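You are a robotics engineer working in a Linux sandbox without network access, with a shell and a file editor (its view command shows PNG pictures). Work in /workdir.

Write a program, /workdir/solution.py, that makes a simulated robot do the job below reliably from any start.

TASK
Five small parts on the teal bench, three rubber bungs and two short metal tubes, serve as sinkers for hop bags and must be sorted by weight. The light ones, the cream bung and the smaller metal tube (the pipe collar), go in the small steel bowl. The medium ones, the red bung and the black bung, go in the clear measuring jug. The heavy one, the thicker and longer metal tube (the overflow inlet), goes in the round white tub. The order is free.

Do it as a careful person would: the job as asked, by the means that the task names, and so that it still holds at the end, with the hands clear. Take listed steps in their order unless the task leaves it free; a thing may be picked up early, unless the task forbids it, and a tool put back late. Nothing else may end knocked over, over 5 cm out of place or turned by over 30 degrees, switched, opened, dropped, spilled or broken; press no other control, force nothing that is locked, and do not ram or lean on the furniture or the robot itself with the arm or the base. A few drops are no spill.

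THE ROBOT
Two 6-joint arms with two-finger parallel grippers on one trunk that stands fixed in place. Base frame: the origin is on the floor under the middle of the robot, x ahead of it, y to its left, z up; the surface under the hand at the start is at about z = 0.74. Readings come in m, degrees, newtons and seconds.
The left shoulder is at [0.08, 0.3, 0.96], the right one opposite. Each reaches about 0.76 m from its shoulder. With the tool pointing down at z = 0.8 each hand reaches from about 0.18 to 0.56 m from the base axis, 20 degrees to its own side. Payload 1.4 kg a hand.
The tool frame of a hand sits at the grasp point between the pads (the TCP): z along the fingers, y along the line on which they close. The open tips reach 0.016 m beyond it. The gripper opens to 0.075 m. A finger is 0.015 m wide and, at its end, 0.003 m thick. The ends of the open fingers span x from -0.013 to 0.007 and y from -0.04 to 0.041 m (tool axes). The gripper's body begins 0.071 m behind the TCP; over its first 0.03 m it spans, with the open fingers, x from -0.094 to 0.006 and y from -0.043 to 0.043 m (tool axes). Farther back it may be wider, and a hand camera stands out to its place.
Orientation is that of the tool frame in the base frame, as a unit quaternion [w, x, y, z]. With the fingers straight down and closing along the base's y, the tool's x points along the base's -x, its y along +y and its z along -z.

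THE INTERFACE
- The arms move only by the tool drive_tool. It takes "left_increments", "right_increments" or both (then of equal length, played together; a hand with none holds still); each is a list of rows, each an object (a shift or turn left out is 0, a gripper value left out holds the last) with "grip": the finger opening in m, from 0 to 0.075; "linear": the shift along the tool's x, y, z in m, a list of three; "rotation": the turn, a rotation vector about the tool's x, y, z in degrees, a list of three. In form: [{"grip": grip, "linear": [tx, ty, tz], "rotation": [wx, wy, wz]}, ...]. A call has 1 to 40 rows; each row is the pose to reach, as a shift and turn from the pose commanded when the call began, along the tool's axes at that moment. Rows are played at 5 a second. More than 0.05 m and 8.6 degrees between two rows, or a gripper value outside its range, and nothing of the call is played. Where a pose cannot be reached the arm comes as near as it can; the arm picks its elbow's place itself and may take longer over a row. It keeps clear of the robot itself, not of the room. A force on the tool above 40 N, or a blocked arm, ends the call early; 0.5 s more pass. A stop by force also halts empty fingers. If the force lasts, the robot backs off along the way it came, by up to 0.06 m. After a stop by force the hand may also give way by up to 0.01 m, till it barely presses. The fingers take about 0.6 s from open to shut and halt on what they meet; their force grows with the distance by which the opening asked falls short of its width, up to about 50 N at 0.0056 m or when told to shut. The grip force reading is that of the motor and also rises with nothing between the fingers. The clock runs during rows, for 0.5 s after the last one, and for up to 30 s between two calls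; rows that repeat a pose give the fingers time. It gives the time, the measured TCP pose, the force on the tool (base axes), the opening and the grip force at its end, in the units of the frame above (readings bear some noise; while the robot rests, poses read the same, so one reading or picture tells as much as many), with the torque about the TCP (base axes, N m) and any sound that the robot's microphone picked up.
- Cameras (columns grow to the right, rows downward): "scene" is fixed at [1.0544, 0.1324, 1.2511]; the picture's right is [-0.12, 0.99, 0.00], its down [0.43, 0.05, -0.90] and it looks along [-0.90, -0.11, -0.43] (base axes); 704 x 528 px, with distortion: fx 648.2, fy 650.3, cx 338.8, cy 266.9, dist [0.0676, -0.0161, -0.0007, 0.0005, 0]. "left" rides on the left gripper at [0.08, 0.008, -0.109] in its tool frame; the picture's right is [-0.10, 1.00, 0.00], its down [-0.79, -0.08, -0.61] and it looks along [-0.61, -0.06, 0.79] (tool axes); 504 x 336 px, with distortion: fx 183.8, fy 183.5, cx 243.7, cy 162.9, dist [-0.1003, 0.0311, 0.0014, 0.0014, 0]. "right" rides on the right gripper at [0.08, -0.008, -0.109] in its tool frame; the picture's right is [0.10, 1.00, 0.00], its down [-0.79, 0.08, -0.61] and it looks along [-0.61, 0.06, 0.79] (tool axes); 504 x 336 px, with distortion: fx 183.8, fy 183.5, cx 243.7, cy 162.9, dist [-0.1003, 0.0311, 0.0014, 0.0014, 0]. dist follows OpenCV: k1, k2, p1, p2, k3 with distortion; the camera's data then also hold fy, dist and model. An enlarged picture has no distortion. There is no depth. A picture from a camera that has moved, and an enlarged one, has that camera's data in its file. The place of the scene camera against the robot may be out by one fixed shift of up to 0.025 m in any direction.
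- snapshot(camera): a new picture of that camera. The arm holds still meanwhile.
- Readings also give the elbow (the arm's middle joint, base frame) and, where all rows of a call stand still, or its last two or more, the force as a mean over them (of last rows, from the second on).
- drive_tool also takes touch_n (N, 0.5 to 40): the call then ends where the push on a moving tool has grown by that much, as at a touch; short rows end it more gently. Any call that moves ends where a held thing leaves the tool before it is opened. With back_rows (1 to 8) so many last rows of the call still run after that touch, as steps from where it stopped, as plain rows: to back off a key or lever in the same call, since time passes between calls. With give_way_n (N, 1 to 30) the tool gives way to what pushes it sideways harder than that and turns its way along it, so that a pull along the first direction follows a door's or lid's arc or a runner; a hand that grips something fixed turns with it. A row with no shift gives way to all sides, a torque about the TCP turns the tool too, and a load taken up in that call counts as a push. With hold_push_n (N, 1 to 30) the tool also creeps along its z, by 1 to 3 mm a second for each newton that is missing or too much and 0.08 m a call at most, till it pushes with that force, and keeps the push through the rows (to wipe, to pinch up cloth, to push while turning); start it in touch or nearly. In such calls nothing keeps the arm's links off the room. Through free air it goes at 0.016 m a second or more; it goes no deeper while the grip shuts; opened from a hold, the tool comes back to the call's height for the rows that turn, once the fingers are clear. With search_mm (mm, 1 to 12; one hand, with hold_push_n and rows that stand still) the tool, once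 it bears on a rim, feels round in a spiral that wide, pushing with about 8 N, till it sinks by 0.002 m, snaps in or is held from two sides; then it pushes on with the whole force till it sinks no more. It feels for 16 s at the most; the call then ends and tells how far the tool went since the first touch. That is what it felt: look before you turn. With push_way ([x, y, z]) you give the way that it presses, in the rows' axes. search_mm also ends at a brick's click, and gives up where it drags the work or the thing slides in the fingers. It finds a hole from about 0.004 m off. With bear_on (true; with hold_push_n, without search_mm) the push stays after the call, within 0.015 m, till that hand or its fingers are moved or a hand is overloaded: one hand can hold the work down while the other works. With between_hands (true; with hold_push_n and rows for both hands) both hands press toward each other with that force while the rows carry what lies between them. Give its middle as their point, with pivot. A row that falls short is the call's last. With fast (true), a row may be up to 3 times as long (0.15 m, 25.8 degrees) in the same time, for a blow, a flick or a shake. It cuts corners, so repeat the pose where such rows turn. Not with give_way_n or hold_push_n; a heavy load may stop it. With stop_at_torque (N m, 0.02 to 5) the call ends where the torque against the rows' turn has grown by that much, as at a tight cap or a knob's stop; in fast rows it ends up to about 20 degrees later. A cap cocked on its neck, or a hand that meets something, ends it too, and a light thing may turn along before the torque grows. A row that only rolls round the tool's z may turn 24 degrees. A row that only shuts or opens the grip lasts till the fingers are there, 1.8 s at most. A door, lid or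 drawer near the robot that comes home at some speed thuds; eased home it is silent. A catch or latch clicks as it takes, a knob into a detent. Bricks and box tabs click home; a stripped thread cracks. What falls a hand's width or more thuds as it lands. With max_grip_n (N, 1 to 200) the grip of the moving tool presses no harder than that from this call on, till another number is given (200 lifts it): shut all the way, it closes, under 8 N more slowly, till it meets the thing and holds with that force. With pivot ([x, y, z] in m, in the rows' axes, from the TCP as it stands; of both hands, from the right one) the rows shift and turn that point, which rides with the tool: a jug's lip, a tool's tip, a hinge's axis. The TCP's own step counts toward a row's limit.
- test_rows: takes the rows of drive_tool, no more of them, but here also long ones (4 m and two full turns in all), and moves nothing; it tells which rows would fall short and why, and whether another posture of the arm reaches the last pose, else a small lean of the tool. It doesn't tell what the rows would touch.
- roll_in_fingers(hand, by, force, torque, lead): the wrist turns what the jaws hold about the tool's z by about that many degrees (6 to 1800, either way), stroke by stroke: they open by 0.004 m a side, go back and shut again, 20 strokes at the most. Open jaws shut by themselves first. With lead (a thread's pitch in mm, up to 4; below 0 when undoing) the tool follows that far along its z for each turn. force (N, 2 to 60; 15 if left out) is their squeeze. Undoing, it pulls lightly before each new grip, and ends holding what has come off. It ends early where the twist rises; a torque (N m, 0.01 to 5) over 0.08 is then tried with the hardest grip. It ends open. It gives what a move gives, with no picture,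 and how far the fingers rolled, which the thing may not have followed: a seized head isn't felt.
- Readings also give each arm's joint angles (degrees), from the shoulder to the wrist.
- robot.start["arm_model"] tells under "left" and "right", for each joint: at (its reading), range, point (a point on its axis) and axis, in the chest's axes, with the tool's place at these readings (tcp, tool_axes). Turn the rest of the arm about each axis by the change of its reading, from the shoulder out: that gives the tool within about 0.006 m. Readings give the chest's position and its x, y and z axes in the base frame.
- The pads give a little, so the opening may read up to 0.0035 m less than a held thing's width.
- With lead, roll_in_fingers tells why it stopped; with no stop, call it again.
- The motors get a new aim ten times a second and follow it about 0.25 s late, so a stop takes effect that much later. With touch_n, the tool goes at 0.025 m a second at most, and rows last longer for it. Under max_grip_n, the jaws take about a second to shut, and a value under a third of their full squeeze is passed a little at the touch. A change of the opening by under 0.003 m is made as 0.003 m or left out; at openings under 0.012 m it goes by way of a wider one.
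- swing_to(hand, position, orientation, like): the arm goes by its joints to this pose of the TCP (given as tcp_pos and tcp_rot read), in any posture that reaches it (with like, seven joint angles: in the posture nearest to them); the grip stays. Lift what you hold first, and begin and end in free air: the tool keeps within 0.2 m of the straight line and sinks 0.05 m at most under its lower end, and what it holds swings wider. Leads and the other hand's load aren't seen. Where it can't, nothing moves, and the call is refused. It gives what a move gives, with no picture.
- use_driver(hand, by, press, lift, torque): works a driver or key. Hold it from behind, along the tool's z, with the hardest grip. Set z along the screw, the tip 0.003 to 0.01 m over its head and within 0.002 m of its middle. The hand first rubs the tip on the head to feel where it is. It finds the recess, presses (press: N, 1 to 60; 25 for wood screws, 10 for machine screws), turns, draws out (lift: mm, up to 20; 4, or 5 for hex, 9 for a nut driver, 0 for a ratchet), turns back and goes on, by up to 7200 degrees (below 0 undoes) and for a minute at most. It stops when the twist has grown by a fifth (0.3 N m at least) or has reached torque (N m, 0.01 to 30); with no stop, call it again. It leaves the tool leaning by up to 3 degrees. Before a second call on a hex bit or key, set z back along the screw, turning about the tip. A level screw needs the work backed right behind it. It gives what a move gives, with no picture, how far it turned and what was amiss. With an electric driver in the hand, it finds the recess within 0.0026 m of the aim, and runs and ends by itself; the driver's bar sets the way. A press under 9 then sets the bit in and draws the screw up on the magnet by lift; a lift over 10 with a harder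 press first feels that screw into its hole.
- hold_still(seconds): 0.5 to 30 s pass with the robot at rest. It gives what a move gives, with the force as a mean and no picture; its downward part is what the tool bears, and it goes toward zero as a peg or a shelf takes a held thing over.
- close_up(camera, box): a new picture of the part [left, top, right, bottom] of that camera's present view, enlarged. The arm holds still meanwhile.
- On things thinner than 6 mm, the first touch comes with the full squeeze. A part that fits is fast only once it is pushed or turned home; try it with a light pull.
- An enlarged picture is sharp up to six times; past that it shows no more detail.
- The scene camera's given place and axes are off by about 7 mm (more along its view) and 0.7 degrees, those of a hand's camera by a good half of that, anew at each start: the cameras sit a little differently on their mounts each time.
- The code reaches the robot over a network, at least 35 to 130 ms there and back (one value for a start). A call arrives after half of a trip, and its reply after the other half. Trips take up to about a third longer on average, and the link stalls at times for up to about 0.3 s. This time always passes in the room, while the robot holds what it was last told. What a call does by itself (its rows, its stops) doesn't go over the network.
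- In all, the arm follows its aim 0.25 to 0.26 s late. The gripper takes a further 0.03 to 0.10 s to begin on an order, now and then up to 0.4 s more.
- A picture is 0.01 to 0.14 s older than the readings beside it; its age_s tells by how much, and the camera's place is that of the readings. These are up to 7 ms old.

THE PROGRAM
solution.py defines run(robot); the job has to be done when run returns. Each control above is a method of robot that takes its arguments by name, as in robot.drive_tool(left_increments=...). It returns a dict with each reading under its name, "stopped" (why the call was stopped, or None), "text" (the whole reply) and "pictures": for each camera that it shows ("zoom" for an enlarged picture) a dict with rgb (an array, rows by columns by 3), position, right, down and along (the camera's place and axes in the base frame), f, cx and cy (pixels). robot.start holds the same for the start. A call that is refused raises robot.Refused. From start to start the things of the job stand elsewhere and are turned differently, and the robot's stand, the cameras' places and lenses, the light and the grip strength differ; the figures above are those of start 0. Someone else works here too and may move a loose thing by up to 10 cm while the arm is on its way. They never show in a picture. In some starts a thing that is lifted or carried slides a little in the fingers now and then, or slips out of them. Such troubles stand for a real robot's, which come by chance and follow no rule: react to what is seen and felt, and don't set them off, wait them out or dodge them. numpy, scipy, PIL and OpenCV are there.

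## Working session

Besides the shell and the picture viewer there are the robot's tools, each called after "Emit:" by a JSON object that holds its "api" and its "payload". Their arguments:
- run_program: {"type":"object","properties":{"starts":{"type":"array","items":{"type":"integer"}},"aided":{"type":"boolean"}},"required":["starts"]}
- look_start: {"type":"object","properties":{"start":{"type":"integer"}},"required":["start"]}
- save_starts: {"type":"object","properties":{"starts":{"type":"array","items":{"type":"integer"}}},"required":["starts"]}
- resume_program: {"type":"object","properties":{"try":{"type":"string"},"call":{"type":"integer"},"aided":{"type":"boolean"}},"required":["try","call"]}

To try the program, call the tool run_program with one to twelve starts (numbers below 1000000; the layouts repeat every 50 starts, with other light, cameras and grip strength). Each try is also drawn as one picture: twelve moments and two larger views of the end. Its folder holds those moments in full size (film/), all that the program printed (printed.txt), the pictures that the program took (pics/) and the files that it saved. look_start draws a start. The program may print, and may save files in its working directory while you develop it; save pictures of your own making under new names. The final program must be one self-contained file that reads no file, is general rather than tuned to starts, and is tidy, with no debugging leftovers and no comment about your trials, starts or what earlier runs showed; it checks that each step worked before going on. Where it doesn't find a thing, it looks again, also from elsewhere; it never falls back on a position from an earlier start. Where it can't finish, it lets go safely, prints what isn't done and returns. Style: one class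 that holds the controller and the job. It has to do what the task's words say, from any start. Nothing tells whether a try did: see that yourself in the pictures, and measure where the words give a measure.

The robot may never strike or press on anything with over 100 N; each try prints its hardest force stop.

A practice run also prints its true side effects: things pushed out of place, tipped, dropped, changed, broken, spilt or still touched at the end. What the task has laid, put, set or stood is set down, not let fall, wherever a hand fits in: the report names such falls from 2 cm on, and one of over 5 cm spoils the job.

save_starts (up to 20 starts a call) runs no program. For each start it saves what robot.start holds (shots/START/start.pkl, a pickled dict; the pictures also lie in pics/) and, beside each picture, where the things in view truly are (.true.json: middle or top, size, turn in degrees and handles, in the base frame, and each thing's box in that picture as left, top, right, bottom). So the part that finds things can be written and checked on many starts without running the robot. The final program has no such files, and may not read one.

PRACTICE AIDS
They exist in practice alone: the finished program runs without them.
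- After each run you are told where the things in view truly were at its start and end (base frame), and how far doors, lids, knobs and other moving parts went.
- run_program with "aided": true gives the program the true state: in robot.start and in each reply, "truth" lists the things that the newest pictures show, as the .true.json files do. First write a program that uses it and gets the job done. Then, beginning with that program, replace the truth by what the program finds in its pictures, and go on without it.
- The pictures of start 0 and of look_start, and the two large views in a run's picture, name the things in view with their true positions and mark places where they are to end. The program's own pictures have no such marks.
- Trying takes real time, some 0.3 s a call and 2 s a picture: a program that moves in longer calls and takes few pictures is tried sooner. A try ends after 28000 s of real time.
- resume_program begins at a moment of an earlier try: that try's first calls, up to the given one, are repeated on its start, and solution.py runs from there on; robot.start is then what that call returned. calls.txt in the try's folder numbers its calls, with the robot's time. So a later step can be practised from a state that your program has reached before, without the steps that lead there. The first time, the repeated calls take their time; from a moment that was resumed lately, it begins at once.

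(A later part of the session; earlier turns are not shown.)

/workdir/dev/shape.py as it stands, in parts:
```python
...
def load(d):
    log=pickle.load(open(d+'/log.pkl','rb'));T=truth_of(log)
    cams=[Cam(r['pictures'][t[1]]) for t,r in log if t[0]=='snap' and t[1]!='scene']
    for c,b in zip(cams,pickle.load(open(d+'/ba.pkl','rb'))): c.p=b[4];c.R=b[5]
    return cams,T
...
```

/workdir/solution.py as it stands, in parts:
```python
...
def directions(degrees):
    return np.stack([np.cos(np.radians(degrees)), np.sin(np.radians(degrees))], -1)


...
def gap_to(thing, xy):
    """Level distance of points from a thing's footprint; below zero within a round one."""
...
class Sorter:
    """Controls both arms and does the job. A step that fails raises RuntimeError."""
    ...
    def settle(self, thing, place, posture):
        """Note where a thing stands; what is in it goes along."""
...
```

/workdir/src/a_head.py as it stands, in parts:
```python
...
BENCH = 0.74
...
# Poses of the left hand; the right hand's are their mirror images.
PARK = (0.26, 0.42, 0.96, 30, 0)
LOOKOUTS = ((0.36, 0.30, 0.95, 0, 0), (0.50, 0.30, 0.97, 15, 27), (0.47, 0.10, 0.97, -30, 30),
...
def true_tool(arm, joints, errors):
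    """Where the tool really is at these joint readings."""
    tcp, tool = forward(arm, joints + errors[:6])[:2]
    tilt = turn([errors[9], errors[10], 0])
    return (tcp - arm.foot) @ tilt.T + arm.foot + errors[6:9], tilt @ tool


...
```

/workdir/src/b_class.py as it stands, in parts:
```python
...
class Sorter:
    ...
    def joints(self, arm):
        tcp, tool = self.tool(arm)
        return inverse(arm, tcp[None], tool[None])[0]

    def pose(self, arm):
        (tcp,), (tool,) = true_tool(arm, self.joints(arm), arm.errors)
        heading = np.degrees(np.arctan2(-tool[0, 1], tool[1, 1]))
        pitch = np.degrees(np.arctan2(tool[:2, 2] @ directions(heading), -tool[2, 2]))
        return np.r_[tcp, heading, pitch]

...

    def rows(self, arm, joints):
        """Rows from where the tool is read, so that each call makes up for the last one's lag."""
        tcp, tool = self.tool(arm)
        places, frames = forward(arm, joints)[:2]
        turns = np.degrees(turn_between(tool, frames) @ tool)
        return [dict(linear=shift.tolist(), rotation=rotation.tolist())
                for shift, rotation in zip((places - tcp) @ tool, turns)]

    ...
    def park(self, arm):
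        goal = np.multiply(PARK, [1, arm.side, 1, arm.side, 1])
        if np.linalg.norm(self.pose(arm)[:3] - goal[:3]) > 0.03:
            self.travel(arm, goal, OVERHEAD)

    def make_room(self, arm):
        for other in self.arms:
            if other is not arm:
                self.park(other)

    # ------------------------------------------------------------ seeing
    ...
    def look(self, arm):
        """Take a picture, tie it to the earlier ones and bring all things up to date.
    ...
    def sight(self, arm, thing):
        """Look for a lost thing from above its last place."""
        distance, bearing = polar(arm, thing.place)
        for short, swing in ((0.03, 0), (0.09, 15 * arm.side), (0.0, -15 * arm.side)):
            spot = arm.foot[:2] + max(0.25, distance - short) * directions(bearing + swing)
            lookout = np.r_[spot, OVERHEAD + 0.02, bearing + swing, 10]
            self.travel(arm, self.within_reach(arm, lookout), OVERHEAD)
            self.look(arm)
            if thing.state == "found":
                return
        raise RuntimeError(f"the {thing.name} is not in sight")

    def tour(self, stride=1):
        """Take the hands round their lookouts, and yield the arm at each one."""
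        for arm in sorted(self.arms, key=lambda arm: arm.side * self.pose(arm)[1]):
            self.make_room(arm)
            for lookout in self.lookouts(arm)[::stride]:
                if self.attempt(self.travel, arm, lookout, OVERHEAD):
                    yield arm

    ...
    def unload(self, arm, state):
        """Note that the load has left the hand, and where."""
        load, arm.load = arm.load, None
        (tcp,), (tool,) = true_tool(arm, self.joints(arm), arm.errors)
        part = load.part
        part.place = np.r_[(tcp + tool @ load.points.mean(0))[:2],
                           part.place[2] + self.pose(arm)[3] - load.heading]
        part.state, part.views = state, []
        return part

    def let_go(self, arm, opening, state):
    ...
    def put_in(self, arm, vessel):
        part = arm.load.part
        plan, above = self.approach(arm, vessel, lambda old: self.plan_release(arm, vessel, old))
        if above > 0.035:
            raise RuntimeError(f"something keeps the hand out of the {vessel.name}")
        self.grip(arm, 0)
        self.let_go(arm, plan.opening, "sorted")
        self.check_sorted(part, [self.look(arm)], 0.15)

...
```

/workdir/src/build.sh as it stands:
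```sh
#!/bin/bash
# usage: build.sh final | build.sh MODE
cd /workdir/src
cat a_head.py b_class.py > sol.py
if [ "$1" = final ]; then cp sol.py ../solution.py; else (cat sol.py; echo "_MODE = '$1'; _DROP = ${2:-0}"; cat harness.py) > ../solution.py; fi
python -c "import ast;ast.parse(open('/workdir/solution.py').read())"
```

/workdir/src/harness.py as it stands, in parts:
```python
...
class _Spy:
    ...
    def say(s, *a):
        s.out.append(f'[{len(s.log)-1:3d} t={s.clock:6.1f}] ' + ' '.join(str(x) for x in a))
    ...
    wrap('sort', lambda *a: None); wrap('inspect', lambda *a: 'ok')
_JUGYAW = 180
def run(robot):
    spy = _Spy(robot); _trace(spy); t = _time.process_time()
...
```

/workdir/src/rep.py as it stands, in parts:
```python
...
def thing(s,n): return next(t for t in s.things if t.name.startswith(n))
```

View /tmp/s.png

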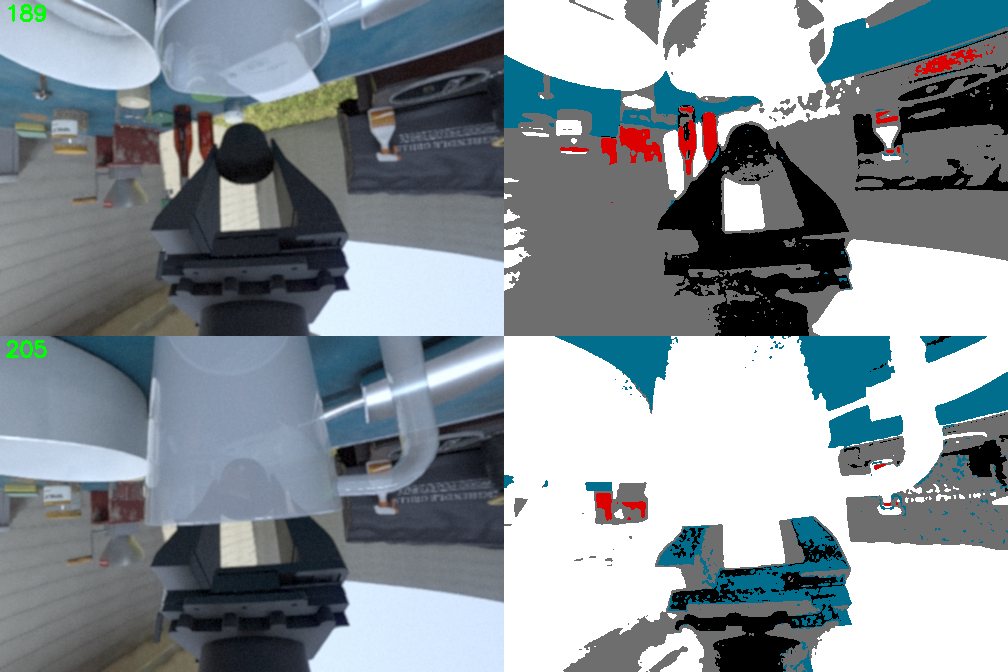

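```bash
cd /workdir/src; python - <<'E'
p='harness.py';s=open(p).read()
s=s.replace('''_JUGYAW = 180
''','''    release = Sorter.plan_release
    def shifted(self, arm, vessel, earlier=None):
        if _SHIFT and earlier is None and not hasattr(vessel, '_shifted') and (vessel is self.jug or spy.rng.random() < 0.7):
            vessel._shifted = True
            for _ in range(200):
                d = spy.rng.uniform(0.04, 0.1) * directions(spy.rng.uniform(0, 360)); xy = vessel.place[:2] + d
                if 0.36 < xy[0] < max(0.56, vessel.place[0]) and all(gap_to(o, xy) > vessel.size[1] + 0.005 for o in self.things if o is not vessel and o.state == 'found'):
                    self.settle(vessel, np.r_[xy, 0], 'upright') if vessel is not self.jug else None
                    vessel.place = np.r_[xy, 0]; vessel.views = []
                    spy.say('   INJECTED SHIFT', vessel.name, d); break
        return release(self, arm, vessel, earlier)
    Sorter.plan_release = shifted
_JUGYAW = 180
''')
open(p,'w').write(s)
E
sed -i 's/_DROP = ${2:-0}"/_DROP = ${2:-0}; _SHIFT = ${3:-0}"/' build.sh; ./build.sh work 0 1; grep -n "_SHIFT =" ../solution.py
```

```text
1227:_MODE = 'work'; _DROP = 0; _SHIFT = 1
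```

Emit:
{"api": "run_program", "payload": {"starts": [68,77,53,71,58], "aided": true}}

```text
start 68: the program ran to its end; ended at 236 s after 198 calls; force stops 0; side effects: bung is still touched; picture: runs/016_start68/film.png
truly, at the start (base frame, m): pipe collar middle [0.41, 0.27, 0.749], turned -90.0 degrees; weighing bowl middle [0.554, 0.282, 0.763], turned -102.0 degrees; rubber bung middle [0.442, 0.201, 0.754], turned 151.0 degrees; rubber bung middle [0.334, -0.074, 0.754], turned 137.0 degrees; measuring jug middle [0.594, 0.055, 0.812], turned -81.0 degrees; rubber bung middle [0.323, 0.135, 0.754], turned 143.0 degrees; overflow inlet middle [0.4, -0.14, 0.753], turned -90.0 degrees; grist tub middle [0.558, -0.165, 0.783], turned -90.0 degrees; teaspoon middle [0.57, -0.47, 0.747], turned -85.0 degrees; yeast glass middle [0.695, -0.31, 0.79], turned -90.0 degrees; lid middle [0.725, -0.11, 0.829], turned -83.0 degrees; hop jar middle [0.725, -0.11, 0.786], turned -83.0 degrees; lid middle [0.65, -0.64, 0.859], turned -102.0 degrees; grain scoop middle [0.765, 0.13, 0.761], turned -87.0 degrees; malt jar middle [0.65, -0.64, 0.801], turned -102.0 degrees
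truly, at the end (base frame, m): pipe collar middle [0.554, 0.264, 0.756], turned -87.0 degrees; weighing bowl middle [0.554, 0.282, 0.763], turned -102.0 degrees; rubber bung middle [0.553, 0.298, 0.761], turned 166.0 degrees; rubber bung middle [0.334, -0.074, 0.754], turned 137.0 degrees; measuring jug middle [0.594, 0.055, 0.812], turned -81.0 degrees; rubber bung middle [0.556, -0.02, 0.951], turned 142.0 degrees; overflow inlet middle [0.559, -0.167, 0.757], turned -75.0 degrees; grist tub middle [0.558, -0.165, 0.783], turned -90.0 degrees; lid middle [0.725, -0.11, 0.829], turned -83.0 degrees; hop jar middle [0.725, -0.11, 0.786], turned -83.0 degrees; grain scoop middle [0.765, 0.13, 0.761], turned -87.0 degrees; yeast glass middle [0.695, -0.31, 0.79], turned -90.0 degrees; middle bench drawer middle [0.45, -0.19, 0.628], slid to 0.0 (shut 0.0, open 0.34); teaspoon middle [0.57, -0.47, 0.747], turned -85.0 degrees; kitchen scale middle [0.9, -0.07, 0.749], turned -90.0 degrees; right bench drawer middle [0.45, -0.64, 0.628], slid to 0.0 (shut 0.0, open 0.34)
truly, parts that move: middle bench drawer slides from 0 (shut) to 340 (open) mm: 0 at the start, 0 to 0 on the way, 0 at the end; left bench drawer slides from 0 (shut) to 340 (open) mm: 0 at the start, 0 to 0 on the way, 0 at the end; right bench drawer slides from 0 (shut) to 340 (open) mm: 0 at the start, 0 to 0 on the way, 0 at the end; kitchen scale tare button slides from 0 (shut) to 2 (open) mm: -0 at the start, -0 to -0 on the way, -0 at the end
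_between(view.axes,a[0]))):.2f} {'tied' if view is self.views[-1] else 'FREE'} | {things(self)}"
                                                                                                                                                                                                                ~~~~~~^^^^^^
  File "solution.py", line 1306, in things
    o.append(t.name.split()[0][:5] + ('?' if t.state == 'lost' else '*' if t.views[-1] is self._last else '.') + e)
                                                                           ~~~~~~~^^^^
IndexError: list index out of range

calls 199 clock 235.5 cpu 49

start 77: the program ran to its end; ended at 360 s after 288 calls; force stops 0; side effects: none; picture: runs/016_start77/film.png
truly, at the start (base frame, m): pipe collar middle [0.36, 0.22, 0.749], turned -90.0 degrees; weighing bowl middle [0.491, 0.286, 0.763], turned 44.0 degrees; rubber bung middle [0.234, 0.152, 0.754], turned 68.0 degrees; rubber bung middle [0.29, -0.013, 0.754], turned -169.0 degrees; measuring jug middle [0.565, 0.069, 0.812], turned 180.0 degrees; rubber bung middle [0.421, 0.036, 0.754], turned 65.0 degrees; overflow inlet middle [0.35, -0.19, 0.753], turned -90.0 degrees; grist tub middle [0.506, -0.214, 0.783], turned 172.0 degrees; middle bench drawer middle [0.4, -0.24, 0.628], slid to 0.0 (shut 0.0, open 0.34); yeast glass middle [0.645, -0.36, 0.79], turned -90.0 degrees; teaspoon middle [0.52, -0.52, 0.747], turned -85.0 degrees; lid middle [0.675, -0.16, 0.829], turned -83.0 degrees; hop jar middle [0.675, -0.16, 0.786], turned -83.0 degrees; crown cap middle [0.69, -0.49, 0.743], turned -90.0 degrees; kitchen scale tare button middle [0.764, -0.175, 0.759], slid to -0.0 (shut 0.0, open 0.002); grain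 scoop middle [0.715, 0.08, 0.761], turned -87.0 degrees
truly, at the end (base frame, m): pipe collar middle [0.491, 0.272, 0.756], turned -88.0 degrees; weighing bowl middle [0.491, 0.286, 0.763], turned 44.0 degrees; rubber bung middle [0.492, 0.298, 0.761], turned 113.0 degrees; measuring jug middle [0.567, 0.069, 0.812], turned 180.0 degrees; overflow inlet middle [0.505, -0.216, 0.757], turned -75.0 degrees; grist tub middle [0.506, -0.214, 0.783], turned 172.0 degrees; teaspoon middle [0.52, -0.52, 0.747], turned -85.0 degrees; middle bench drawer middle [0.4, -0.24, 0.628], slid to 0.0 (shut 0.0, open 0.34); yeast glass middle [0.645, -0.36, 0.79], turned -90.0 degrees; lid middle [0.6, -0.69, 0.859], turned -102.0 degrees; right bench drawer middle [0.4, -0.69, 0.628], slid to 0.0 (shut 0.0, open 0.34)
truly, parts that move: middle bench drawer slides from 0 (shut) to 340 (open) mm: 0 at the start, 0 to 0 on the way, 0 at the end; kitchen scale tare button slides from 0 (shut) to 2 (open) mm: -0 at the start, -0 to -0 on the way, -0 at the end; left bench drawer slides from 0 (shut) to 340 (open) mm: 0 at the start, 0 to 0 on the way, 0 at the end; right bench drawer slides from 0 (shut) to 340 (open) mm: 0 at the start, 0 to 0 on the way, 0 at the end
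calls 289 clock 359.6 cpu 81

start 53: the program ran to its end; ended at 382 s after 308 calls; force stops 0; side effects: none; picture: runs/016_start53/film.png
truly, at the start (base frame, m): pipe collar middle [0.36, 0.27, 0.749], turned -90.0 degrees; weighing bowl middle [0.49, 0.269, 0.763], turned -66.0 degrees; rubber bung middle [0.257, 0.236, 0.754], turned 122.0 degrees; rubber bung middle [0.351, -0.011, 0.754], turned 69.0 degrees; measuring jug middle [0.573, 0.037, 0.812], turned 84.0 degrees; rubber bung middle [0.304, 0.088, 0.754], turned 32.0 degrees; overflow inlet middle [0.35, -0.14, 0.753], turned -90.0 degrees; grist tub middle [0.52, -0.15, 0.783], turned -90.0 degrees; teaspoon middle [0.52, -0.47, 0.747], turned -85.0 degrees; yeast glass middle [0.645, -0.31, 0.79], turned -90.0 degrees; lid middle [0.675, -0.11, 0.829], turned -83.0 degrees; hop jar middle [0.675, -0.11, 0.786], turned -83.0 degrees; crown cap middle [0.69, -0.5, 0.743], turned -90.0 degrees; grain scoop middle [0.715, 0.13, 0.761], turned -87.0 degrees; lid middle [0.6, -0.64, 0.859], turned -102.0 degrees; malt jar middle [0.6, -0.64, 0.801], turned -102.0 degrees
truly, at the end (base frame, m): pipe collar middle [0.495, 0.29, 0.756], turned -102.0 degrees; weighing bowl middle [0.49, 0.269, 0.763], turned -66.0 degrees; rubber bung middle [0.487, 0.255, 0.761], turned 141.0 degrees; measuring jug middle [0.574, 0.035, 0.812], turned 84.0 degrees; overflow inlet middle [0.52, -0.151, 0.757], turned -75.0 degrees; grist tub middle [0.52, -0.15, 0.783], turned -90.0 degrees; teaspoon middle [0.52, -0.47, 0.747], turned -85.0 degrees; lid middle [0.6, -0.64, 0.859], turned -102.0 degrees; right bench drawer middle [0.4, -0.64, 0.628], slid to 0.0 (shut 0.0, open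 0.34); middle bench drawer middle [0.4, -0.19, 0.628], slid to 0.0 (shut 0.0, open 0.34); yeast glass middle [0.645, -0.31, 0.79], turned -90.0 degrees; malt jar middle [0.6, -0.64, 0.801], turned -102.0 degrees
truly, parts that move: kitchen scale tare button slides from 0 (shut) to 2 (open) mm: -0 at the start, -0 to -0 on the way, -0 at the end; left bench drawer slides from 0 (shut) to 340 (open) mm: 0 at the start, 0 to 0 on the way, 0 at the end; middle bench drawer slides from 0 (shut) to 340 (open) mm: 0 at the start, 0 to 0 on the way, 0 at the end; dial turns from 0 (shut) to 355 (open) degrees: 0 at the start, 0 to 0 on the way, 0 at the end; right bench drawer slides from 0 (shut) to 340 (open) mm: 0 at the start, 0 to 0 on the way, 0 at the end
calls 309 clock 382.0 cpu 74

start 71: the program ran to its end; ended at 237 s after 200 calls; force stops 0; side effects: bung is still touched; picture: runs/016_start71/film.png
truly, at the start (base frame, m): pipe collar middle [0.36, 0.22, 0.749], turned -90.0 degrees; weighing bowl middle [0.539, 0.279, 0.763], turned -172.0 degrees; rubber bung middle [0.42, 0.222, 0.754], turned 34.0 degrees; rubber bung middle [0.251, -0.011, 0.754], turned -160.0 degrees; measuring jug middle [0.574, 0.049, 0.812], turned 75.0 degrees; rubber bung middle [0.382, 0.144, 0.754], turned -20.0 degrees; overflow inlet middle [0.35, -0.19, 0.753], turned -90.0 degrees; grist tub middle [0.52, -0.155, 0.783], turned -81.0 degrees; yeast glass middle [0.645, -0.36, 0.79], turned -90.0 degrees; teaspoon middle [0.52, -0.52, 0.747], turned -85.0 degrees; lid middle [0.675, -0.16, 0.829], turned -83.0 degrees; hop jar middle [0.675, -0.16, 0.786], turned -83.0 degrees; kitchen scale tare button middle [0.764, -0.175, 0.759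], slid to -0.0 (shut 0.0, open 0.002); grain scoop middle [0.715, 0.08, 0.761], turned -87.0 degrees; lid middle [0.6, -0.69, 0.859], turned -102.0 degrees; malt jar middle [0.6, -0.69, 0.801], turned -102.0 degrees
truly, at the end (base frame, m): pipe collar middle [0.539, 0.257, 0.756], turned -91.0 degrees; weighing bowl middle [0.539, 0.279, 0.763], turned -173.0 degrees; rubber bung middle [0.537, 0.295, 0.761], turned 49.0 degrees; rubber bung middle [0.251, -0.011, 0.754], turned -160.0 degrees; measuring jug middle [0.574, 0.049, 0.812], turned 75.0 degrees; rubber bung middle [0.519, -0.008, 0.95], turned -20.0 degrees; overflow inlet middle [0.519, -0.157, 0.757], turned -75.0 degrees; grist tub middle [0.52, -0.155, 0.783], turned -82.0 degrees; lid middle [0.675, -0.16, 0.829], turned -83.0 degrees; hop jar middle [0.675, -0.16, 0.786], turned -83.0 degrees; grain scoop middle [0.715, 0.08, 0.761], turned -87.0 degrees; teaspoon middle [0.52, -0.52, 0.747], turned -85.0 degrees; middle bench drawer middle [0.4, -0.24, 0.628], slid to 0.0 (shut 0.0, open 0.34); kitchen scale middle [0.85, -0.12, 0.749], turned -90.0 degrees; yeast glass middle [0.645, -0.36, 0.79], turned -90.0 degrees; lid middle [0.6, -0.69, 0.859], turned -102.0 degrees
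truly, parts that move: kitchen scale tare button slides from 0 (shut) to 2 (open) mm: -0 at the start, -0 to -0 on the way, -0 at the end; dial turns from 0 (shut) to 355 (open) degrees: 0 at the start, 0 to 0 on the way, 0 at the end; middle bench drawer slides from 0 (shut) to 340 (open) mm: 0 at the start, 0 to 0 on the way, 0 at the end
_between(view.axes,a[0]))):.2f} {'tied' if view is self.views[-1] else 'FREE'} | {things(self)}"
                                                                                                                                                                                                                ~~~~~~^^^^^^
  File "solution.py", line 1306, in things
    o.append(t.name.split()[0][:5] + ('?' if t.state == 'lost' else '*' if t.views[-1] is self._last else '.') + e)
                                                                           ~~~~~~~^^^^
IndexError: list index out of range

calls 201 clock 236.9 cpu 53

start 58: the program ran to its end; ended at 347 s after 292 calls; force stops 0; side effects: none; picture: runs/016_start58/film.png
truly, at the start (base frame, m): pipe collar middle [0.36, 0.27, 0.749], turned -90.0 degrees; weighing bowl middle [0.486, 0.377, 0.763], turned -109.0 degrees; rubber bung middle [0.427, 0.132, 0.754], turned 144.0 degrees; rubber bung middle [0.348, 0.012, 0.754], turned 3.0 degrees; measuring jug middle [0.575, 0.06, 0.812], turned 0.0 degrees; rubber bung middle [0.233, 0.1, 0.754], turned 93.0 degrees; overflow inlet middle [0.35, -0.14, 0.753], turned -90.0 degrees; grist tub middle [0.504, -0.142, 0.783], turned -116.0 degrees; teaspoon middle [0.52, -0.47, 0.747], turned -85.0 degrees; yeast glass middle [0.645, -0.31, 0.79], turned -90.0 degrees; lid middle [0.675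, -0.11, 0.829], turned -83.0 degrees; hop jar middle [0.675, -0.11, 0.786], turned -83.0 degrees; crown cap middle [0.69, -0.5, 0.743], turned -90.0 degrees; grain scoop middle [0.715, 0.13, 0.761], turned -87.0 degrees; lid middle [0.6, -0.64, 0.859], turned -102.0 degrees; malt jar middle [0.6, -0.64, 0.801], turned -102.0 degrees
truly, at the end (base frame, m): pipe collar middle [0.491, 0.356, 0.756], turned -76.0 degrees; weighing bowl middle [0.486, 0.377, 0.763], turned -109.0 degrees; rubber bung middle [0.481, 0.391, 0.761], turned -171.0 degrees; measuring jug middle [0.578, 0.058, 0.812], turned 0.0 degrees; overflow inlet middle [0.502, -0.143, 0.757], turned -75.0 degrees; grist tub middle [0.504, -0.142, 0.783], turned -116.0 degrees; teaspoon middle [0.52, -0.47, 0.747], turned -85.0 degrees; lid middle [0.6, -0.64, 0.859], turned -102.0 degrees; middle bench drawer middle [0.4, -0.19, 0.628], slid to 0.0 (shut 0.0, open 0.34); yeast glass middle [0.645, -0.31, 0.79], turned -90.0 degrees; malt jar middle [0.6, -0.64, 0.801], turned -102.0 degrees
truly, parts that move: kitchen scale tare button slides from 0 (shut) to 2 (open) mm: -0 at the start, -0 to -0 on the way, -0 at the end; middle bench drawer slides from 0 (shut) to 340 (open) mm: 0 at the start, 0 to 0 on the way, 0 at the end
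calls 293 clock 346.9 cpu 75
```

```bash
cd /workdir/src; sed -i "s/'\*' if t.views\[-1\] is self._last/'*' if t.views and t.views[-1] is self._last/" harness.py; ./build.sh work 0 1; cd ../runs; for d in 016*; do echo "--- $d"; grep -A5 "INJECTED SHIFT" $d/trace.txt | grep -E "INJ|search|look" | sed -E 's/stray.*(tied|FREE)//; s/ (black|red|cream|overf|pipe)[*.?][^ ]*//g' | cut -c1-125 | awk '/INJ/{n=0} n++<3' ; done
```

```text
--- 016_start53
[142 t= 182.5]    INJECTED SHIFT white tub [-0.087 -0.032]
[147 t= 188.2] search white tub views 1 within 0.12 score -0.39 [ 0.519 -0.09   0.   ] upright (0.0s)
[147 t= 188.2] look r [ 0.425 -0.183  0.886 14.905 21.145]  | white? steel.+1,+1 measu*+1,-2 (0.6s)
[198 t= 246.9]    INJECTED SHIFT measuring jug [-0.055  0.04 ]
[202 t= 252.6] search measuring jug views 1 within 0.12 score 0.52 [0.571 0.021 0.   ] upright (0.0s)
[202 t= 252.6] look l [  0.522   0.058   0.957 -30.528  35.242]  | white*+0,-3 steel.+1,+1 measu*-1,-1 (0.4s)
--- 016_start58
[ 62 t=  87.2]    INJECTED SHIFT steel bowl [-0.069  0.041]
[ 66 t=  94.2] search steel bowl views 1 within 0.12 score 0.78 [0.487 0.377 0.   ] upright (0.0s)
[ 66 t=  94.2] look l [ 0.418  0.432  0.845 14.913 30.014]  | white.+1,-3 steel*+1,-0 measu.+0,-2 (0.4s)
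[150 t= 183.8]    INJECTED SHIFT white tub [-0.009  0.039]
[154 t= 188.5] search white tub views 1 within 0.12 score 0.59 [ 0.501 -0.144  0.   ] upright (0.0s)
[154 t= 188.5] look r [ 0.491 -0.106  0.89  29.905 20.852]  | white*-3,-2 steel.+1,-0 measu*+0,-2 (0.5s)
[202 t= 238.8]    INJECTED SHIFT measuring jug [-0.081  0.053]
[206 t= 244.3] search measuring jug views 1 within 0.12 score 0.70 [0.561 0.058 0.   ] upright (0.0s)
[206 t= 244.3] look l [  0.477   0.11    0.955 -30.641  20.683]  | white*-0,-3 steel.+1,-0 measu*+0,-2 (0.5s)
--- 016_start68
[ 61 t=  79.7]    INJECTED SHIFT steel bowl [0.002 0.063]
[ 65 t=  85.7] search steel bowl views 1 within 0.12 score 0.81 [0.554 0.284 0.   ] upright (0.0s)
[ 65 t=  85.7] look l [ 0.557  0.328  0.855  0.042 21.2  ]  | white.+2,-2 steel*-0,+2 measu*+2,+0 (0.4s)
[194 t= 229.5]    INJECTED SHIFT measuring jug [-0.055 -0.082]
--- 016_start71
[ 61 t=  81.4]    INJECTED SHIFT steel bowl [-0.028  0.061]
[ 66 t=  88.5] search steel bowl views 1 within 0.12 score 0.80 [0.539 0.28  0.   ] upright (0.0s)
[ 66 t=  88.5] look l [ 0.511  0.352  0.855 -0.432 21.336]  | white.+2,-1 steel*-0,+1 measu*+2,+0 (0.5s)
[148 t= 181.4]    INJECTED SHIFT white tub [ 0.014 -0.046]
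[152 t= 186.4] search white tub views 1 within 0.12 score 0.70 [ 0.519 -0.156  0.   ] upright (0.0s)
[152 t= 186.4] look r [ 0.529 -0.203  0.889 14.487 21.005]  | white*-1,-1 steel.-0,-0 measu*+1,-1 (0.5s)
[196 t= 231.7]    INJECTED SHIFT measuring jug [-0.063 -0.038]
--- 016_start77
[100 t= 135.4]    INJECTED SHIFT steel bowl [-0.036  0.03 ]
[104 t= 140.5] search steel bowl views 1 within 0.12 score 0.80 [0.491 0.286 0.   ] upright (0.0s)
[104 t= 140.5] look l [ 0.449  0.288  0.849 29.388 20.506]  | white.+1,-2 steel*+0,-0 measu*+2,-0 (0.5s)
[146 t= 187.2]    INJECTED SHIFT white tub [-0.046  0.078]
[151 t= 192.8] search white tub views 1 within 0.12 score 0.65 [ 0.506 -0.217  0.   ] upright (0.0s)
[151 t= 192.8] look r [ 0.456 -0.14   0.887 14.577 21.252]  | white*-0,-3 steel.+0,-0 measu*+2,-1 (0.5s)
[195 t= 237.1]    INJECTED SHIFT measuring jug [-0.058  0.05 ]
[200 t= 243.4] search measuring jug views 1 within 0.12 score 0.14 [0.633 0.118 0.   ] upright (0.0s)
[200 t= 243.4] look r [ 0.52   0.117  0.963 44.799 55.445]  | white.+0,-2 steel*+0,-0 measu? (0.3s)
```

Emit:
{"api": "run_program", "payload": {"starts": [68,71,73], "aided": true}}

```text
start 68: the program ran to its end; ended at 353 s after 292 calls; force stops 0; side effects: none; picture: runs/017_start68/film.png
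truly, at the start (base frame, m): pipe collar middle [0.41, 0.27, 0.749], turned -90.0 degrees; weighing bowl middle [0.554, 0.282, 0.763], turned -102.0 degrees; rubber bung middle [0.442, 0.201, 0.754], turned 151.0 degrees; rubber bung middle [0.334, -0.074, 0.754], turned 137.0 degrees; measuring jug middle [0.594, 0.055, 0.812], turned -81.0 degrees; rubber bung middle [0.323, 0.135, 0.754], turned 143.0 degrees; overflow inlet middle [0.4, -0.14, 0.753], turned -90.0 degrees; grist tub middle [0.558, -0.165, 0.783], turned -90.0 degrees; teaspoon middle [0.57, -0.47, 0.747], turned -85.0 degrees; yeast glass middle [0.695, -0.31, 0.79], turned -90.0 degrees; lid middle [0.725, -0.11, 0.829], turned -83.0 degrees; hop jar middle [0.725, -0.11, 0.786], turned -83.0 degrees; lid middle [0.65, -0.64, 0.859], turned -102.0 degrees; grain scoop middle [0.765, 0.13, 0.761], turned -87.0 degrees; malt jar middle [0.65, -0.64, 0.801], turned -102.0 degrees
truly, at the end (base frame, m): pipe collar middle [0.554, 0.303, 0.756], turned -87.0 degrees; weighing bowl middle [0.554, 0.282, 0.763], turned -102.0 degrees; rubber bung middle [0.552, 0.265, 0.761], turned 166.0 degrees; measuring jug middle [0.572, 0.048, 0.812], turned -77.0 degrees; overflow inlet middle [0.56, -0.167, 0.757], turned -75.0 degrees; grist tub middle [0.558, -0.165, 0.783], turned -90.0 degrees; teaspoon middle [0.57, -0.47, 0.747], turned -85.0 degrees; left bench drawer middle [0.45, 0.26, 0.628], slid to 0.0 (shut 0.0, open 0.34); right bench drawer middle [0.45, -0.64, 0.628], slid to 0.0 (shut 0.0, open 0.34); middle bench drawer middle [0.45, -0.19, 0.628], slid to 0.0 (shut 0.0, open 0.34)
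truly, parts that move: middle bench drawer slides from 0 (shut) to 340 (open) mm: 0 at the start, 0 to 0 on the way, 0 at the end; left bench drawer slides from 0 (shut) to 340 (open) mm: 0 at the start, 0 to 0 on the way, 0 at the end; right bench drawer slides from 0 (shut) to 340 (open) mm: 0 at the start, 0 to 0 on the way, 0 at the end; kitchen scale tare button slides from 0 (shut) to 2 (open) mm: -0 at the start, -0 to -0 on the way, -0 at the end
calls 293 clock 352.7 cpu 75

start 71: the program ran to its end; ended at 419 s after 357 calls; force stops 0; side effects: none; picture: runs/017_start71/film.png
truly, at the start (base frame, m): pipe collar middle [0.36, 0.22, 0.749], turned -90.0 degrees; weighing bowl middle [0.539, 0.279, 0.763], turned -172.0 degrees; rubber bung middle [0.42, 0.222, 0.754], turned 34.0 degrees; rubber bung middle [0.251, -0.011, 0.754], turned -160.0 degrees; measuring jug middle [0.574, 0.049, 0.812], turned 75.0 degrees; rubber bung middle [0.382, 0.144, 0.754], turned -20.0 degrees; overflow inlet middle [0.35, -0.19, 0.753], turned -90.0 degrees; grist tub middle [0.52, -0.155, 0.783], turned -81.0 degrees; yeast glass middle [0.645, -0.36, 0.79], turned -90.0 degrees; teaspoon middle [0.52, -0.52, 0.747], turned -85.0 degrees; lid middle [0.675, -0.16, 0.829], turned -83.0 degrees; hop jar middle [0.675, -0.16, 0.786], turned -83.0 degrees; kitchen scale tare button middle [0.764, -0.175, 0.759], slid to -0.0 (shut 0.0, open 0.002); grain scoop middle [0.715, 0.08, 0.761], turned -87.0 degrees; lid middle [0.6, -0.69, 0.859], turned -102.0 degrees; malt jar middle [0.6, -0.69, 0.801], turned -102.0 degrees
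truly, at the end (base frame, m): pipe collar middle [0.538, 0.257, 0.756], turned -92.0 degrees; weighing bowl middle [0.539, 0.279, 0.763], turned -172.0 degrees; rubber bung middle [0.538, 0.293, 0.761], turned 49.0 degrees; measuring jug middle [0.583, 0.042, 0.812], turned 73.0 degrees; overflow inlet middle [0.519, -0.155, 0.757], turned -75.0 degrees; grist tub middle [0.52, -0.155, 0.783], turned -82.0 degrees; teaspoon middle [0.52, -0.52, 0.747], turned -85.0 degrees; middle bench drawer middle [0.4, -0.24, 0.628], slid to 0.0 (shut 0.0, open 0.34); yeast glass middle [0.645, -0.36, 0.79], turned -90.0 degrees; lid middle [0.6, -0.69, 0.859], turned -102.0 degrees
truly, parts that move: kitchen scale tare button slides from 0 (shut) to 2 (open) mm: -0 at the start, -0 to -0 on the way, -0 at the end; dial turns from 0 (shut) to 355 (open) degrees: 0 at the start, 0 to 0 on the way, 0 at the end; middle bench drawer slides from 0 (shut) to 340 (open) mm: 0 at the start, 0 to 0 on the way, 0 at the end
Setback: something keeps the hand out of the measuring jug.
calls 358 clock 419.3 cpu 96

start 73: the program ran to its end; ended at 379 s after 301 calls; force stops 0; side effects: none; picture: runs/017_start73/film.png
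truly, at the start (base frame, m): pipe collar middle [0.41, 0.27, 0.749], turned -90.0 degrees; weighing bowl middle [0.603, 0.305, 0.763], turned -4.0 degrees; rubber bung middle [0.322, 0.142, 0.754], turned -106.0 degrees; rubber bung middle [0.438, -0.023, 0.754], turned 49.0 degrees; measuring jug middle [0.62, 0.097, 0.812], turned 67.0 degrees; rubber bung middle [0.459, 0.111, 0.754], turned 140.0 degrees; overflow inlet middle [0.4, -0.14, 0.753], turned -90.0 degrees; grist tub middle [0.502, -0.262, 0.783], turned 8.0 degrees; teaspoon middle [0.57, -0.47, 0.747], turned -85.0 degrees; yeast glass middle [0.695, -0.31, 0.79], turned -90.0 degrees; lid middle [0.725, -0.11, 0.829], turned -83.0 degrees; hop jar middle [0.725, -0.11, 0.786], turned -83.0 degrees; crown cap middle [0.74, -0.5, 0.743], turned -90.0 degrees; lid middle [0.65, -0.64, 0.859], turned -102.0 degrees; grain scoop middle [0.765, 0.13, 0.761], turned -87.0 degrees; malt jar middle [0.65, -0.64, 0.801], turned -102.0 degrees
truly, at the end (base frame, m): pipe collar middle [0.602, 0.325, 0.756], turned -90.0 degrees; weighing bowl middle [0.603, 0.305, 0.763], turned -4.0 degrees; rubber bung middle [0.602, 0.288, 0.761], turned -76.0 degrees; measuring jug middle [0.622, 0.089, 0.812], turned 63.0 degrees; overflow inlet middle [0.503, -0.263, 0.757], turned -90.0 degrees; grist tub middle [0.502, -0.262, 0.783], turned 8.0 degrees; teaspoon middle [0.57, -0.47, 0.747], turned -85.0 degrees; left bench drawer middle [0.45, 0.26, 0.628], slid to 0.0 (shut 0.0, open 0.34); right bench drawer middle [0.45, -0.64, 0.628], slid to 0.0 (shut 0.0, open 0.34); middle bench drawer middle [0.45, -0.19, 0.628], slid to 0.0 (shut 0.0, open 0.34)
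truly, parts that move: middle bench drawer slides from 0 (shut) to 340 (open) mm: 0 at the start, 0 to 0 on the way, 0 at the end; left bench drawer slides from 0 (shut) to 340 (open) mm: 0 at the start, 0 to 0 on the way, 0 at the end; right bench drawer slides from 0 (shut) to 340 (open) mm: 0 at the start, 0 to 0 on the way, 0 at the end; kitchen scale tare button slides from 0 (shut) to 2 (open) mm: -0 at the start, -0 to -0 on the way, -0 at the end
calls 302 clock 379.0 cpu 78
```

```bash
cd /workdir/runs; for d in 017*; do echo "--- $d"; grep -A30 "INJECTED SHIFT measuring" $d/trace.txt | grep -E "INJ|search meas|look|descend|truth meas|!!|grip" | sed -E 's/stray.*(tied|FREE)//; s/ (white|steel|black|red|cream|overf|pipe)[*.?][^ ]*//g' | cut -c1-115 | head -13 ; done
```

```text
--- 017_start68
[194 t= 232.3]    INJECTED SHIFT measuring jug [-0.042 -0.002]
[198 t= 238.2] look l [  0.559   0.058   0.959 -30.111  40.785]  | measu.-40,-2 (0.3s)
[208 t= 248.0]       truth measuring jug [0.593, 0.054, 0.813] -> [0.584, 0.051, 0.813] -81.0 0
[209 t= 249.0]       truth measuring jug [0.584, 0.051, 0.813] -> [0.579, 0.049, 0.815] -81.0 3
[214 t= 253.9]       truth measuring jug [0.578, 0.049, 0.815] -> [0.574, 0.048, 0.812] -80.0 0
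[215 t= 254.9] descend off [-0.4  0.5 -0.6  0.  -0.3] F [1.6, -0.4, -0.3] elbow 79.9 (0.2s)
[216 t= 254.9] look l [  0.561   0.062   0.867 -29.956  39.652]  | measu.-20,+5 (0.4s)
[218 t= 257.1] grip 0.000 -> 0.0425 28.2N (0.0s)
[219 t= 258.5]       truth measuring jug [0.574, 0.048, 0.812] -> [0.571, 0.047, 0.812] -77.0 0
[219 t= 258.5] grip 0.057 -> 0.0575 0.1N (0.0s)
[221 t= 260.1] look l [  0.561   0.062   0.929 -29.916  39.015]  | measu.-16,+6 (0.3s)
[223 t= 263.7] grip 0.075 -> 0.0751 0.0N (0.0s)
[226 t= 266.8] search measuring jug views 1 within 0.012 score 0.50 [0.57  0.062 0.   ] upright (0.0s)
--- 017_start71
[196 t= 233.5]    INJECTED SHIFT measuring jug [-0.058 -0.019]
[200 t= 238.7] look l [  0.523   0.013   0.957 -30.098  40.379]  | measu.-57,-20 (0.3s)
[206 t= 244.6]       truth measuring jug [0.574, 0.049, 0.812] -> [0.576, 0.047, 0.812] 77.0 0
[211 t= 249.4]       truth measuring jug [0.576, 0.047, 0.813] -> [0.573, 0.049, 0.815] 76.0 3
[211 t= 249.4] descend off [-1.   0.1 43.7  0.  -0.1] F [-3.0, 2.2, 2.6] elbow 74.9 (0.1s)
[212 t= 249.4] look l [  0.523   0.009   0.911 -29.969  39.88 ]  | measu.-56,-20 (0.4s)
[213 t= 249.4] !! sort RuntimeError('something keeps the hand out of the measuring jug')
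[214 t= 251.6]       truth measuring jug [0.573, 0.048, 0.815] -> [0.58, 0.045, 0.812] 73.0 0
[215 t= 251.6] look l [  0.508   0.018   0.925 -29.937  34.257]  | measu.-63,-16 (0.4s)
[220 t= 257.5] look l [  0.387   0.162   0.803 -22.677  20.42 ]  | measu.-63,-16 (0.5s)
[225 t= 262.1] descend off [-1.1  0.3 -1.2  0.  -0.6] F [-1.8, 0.1, 1.3] elbow 122.2 (0.0s)
[226 t= 262.1] look l [  0.382   0.163   0.763 -22.928  19.415]  | measu.-63,-16 (0.5s)
[228 t= 264.1] grip 0.060 -> 0.0603 0.0N (0.0s)
--- 017_start73
[199 t= 247.4]    INJECTED SHIFT measuring jug [-0.019 -0.05 ]
[204 t= 253.7] look l [  0.608   0.025   0.962 -29.883  55.356]  | measu.-17,-50 (0.4s)
[211 t= 260.9]       truth measuring jug [0.62, 0.097, 0.812] -> [0.618, 0.095, 0.813] 71.0 0
[219 t= 269.1] descend off [ 0.4 -1.8 33.3  0.   0.6] F [-0.2, 1.6, 5.1] elbow 74.9 (0.1s)
[220 t= 269.1] look l [  0.61    0.025   0.91  -29.978  55.58 ]  | measu.-15,-47 (0.3s)
[222 t= 271.3] grip 0.000 -> 0.0423 25.8N (0.0s)
[223 t= 272.7]       truth measuring jug [0.617, 0.093, 0.814] -> [0.622, 0.089, 0.812] 63.0 0
[223 t= 272.7] grip 0.055 -> 0.0552 0.0N (0.0s)
[225 t= 274.4] search measuring jug views 1 within 0.12 score 0.29 [0.615 0.076 0.   ] upright (0.1s)
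[225 t= 274.4] look l [  0.581   0.043   0.911 -29.316  42.541]  | measu? (0.5s)
[229 t= 280.5] search measuring jug views 1 within 0.12 score -0.16 [ 0.683 -0.032  0.   ] upright (0.0s)
[229 t= 280.5] look l [ 0.362  0.299  0.951 -0.725  0.592]  | measu? (0.8s)
[232 t= 284.0] search measuring jug views 2 within 0.12 score 0.58 [0.618 0.076 0.   ] upright (0.1s)
```

```bash
cd /workdir/src; python - <<'E'
p='b_class.py';s=open(p).read()
def rep(a,b,n=1):
    global s
    assert s.count(a)==n,(a,s.count(a))
    s=s.replace(a,b)
rep('''    def make_room(self, arm):
        for other in self.arms:
            if other is not arm:
                self.park(other)
''','''    def other(self, arm):
        return next(other for other in self.arms if other is not arm)
''')
rep('self.make_room(arm)','self.park(self.other(arm))',2)
rep('''            self.look(arm)
            if thing and thing.state == "lost":
''','''            view = self.look(arm)
            if thing and arm.load and not any(view is proof for proof in thing.views):
                self.look(self.other(arm))
            if thing and thing.state == "lost":
''')
rep('''        if above > 0.035:
            raise''','''        if above > 0.035 or self.load_middle(arm)[2] > BENCH + vessel.size[2] + 0.005:
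            vessel.state, vessel.views = "lost", []
            raise''')
rep('''        load, arm.load = arm.load, None
        (tcp,), (tool,) = true_tool(arm, self.joints(arm), arm.errors)
        part = load.part
        part.place = np.r_[(tcp + tool @ load.points.mean(0))[:2],
                           part.place[2] + self.pose(arm)[3] - load.heading]
        part.state, part.views = state, []
        return part
''','''        part = arm.load.part
        yaw = part.place[2] + self.pose(arm)[3] - arm.load.heading
        part.state, part.place, part.views = state, np.r_[self.load_middle(arm)[:2], yaw], []
        arm.load = None
        return part
''')
rep('''    def rows(self, arm, joints):''','''    def load_middle(self, arm):
        (tcp,), (tool,) = true_tool(arm, self.joints(arm), arm.errors)
        return tcp + tool @ arm.load.points.mean(0)

    def rows(self, arm, joints):''')
rep('''        if np.linalg.norm(self.pose(arm)[:3] - goal[:3]) > 0.03:''','''        if np.linalg.norm(self.pose(arm)[:3] - goal[:3]) > 0.04:''')
open(p,'w').write(s)
p='a_head.py';s=open(p).read()
rep('PARK = (0.26, 0.42, 0.96, 30, 0)','PARK = (0.29, 0.42, 0.96, -5, 10)')
open(p,'w').write(s)
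E
./build.sh work 0 1
```

```text
(no output)
```

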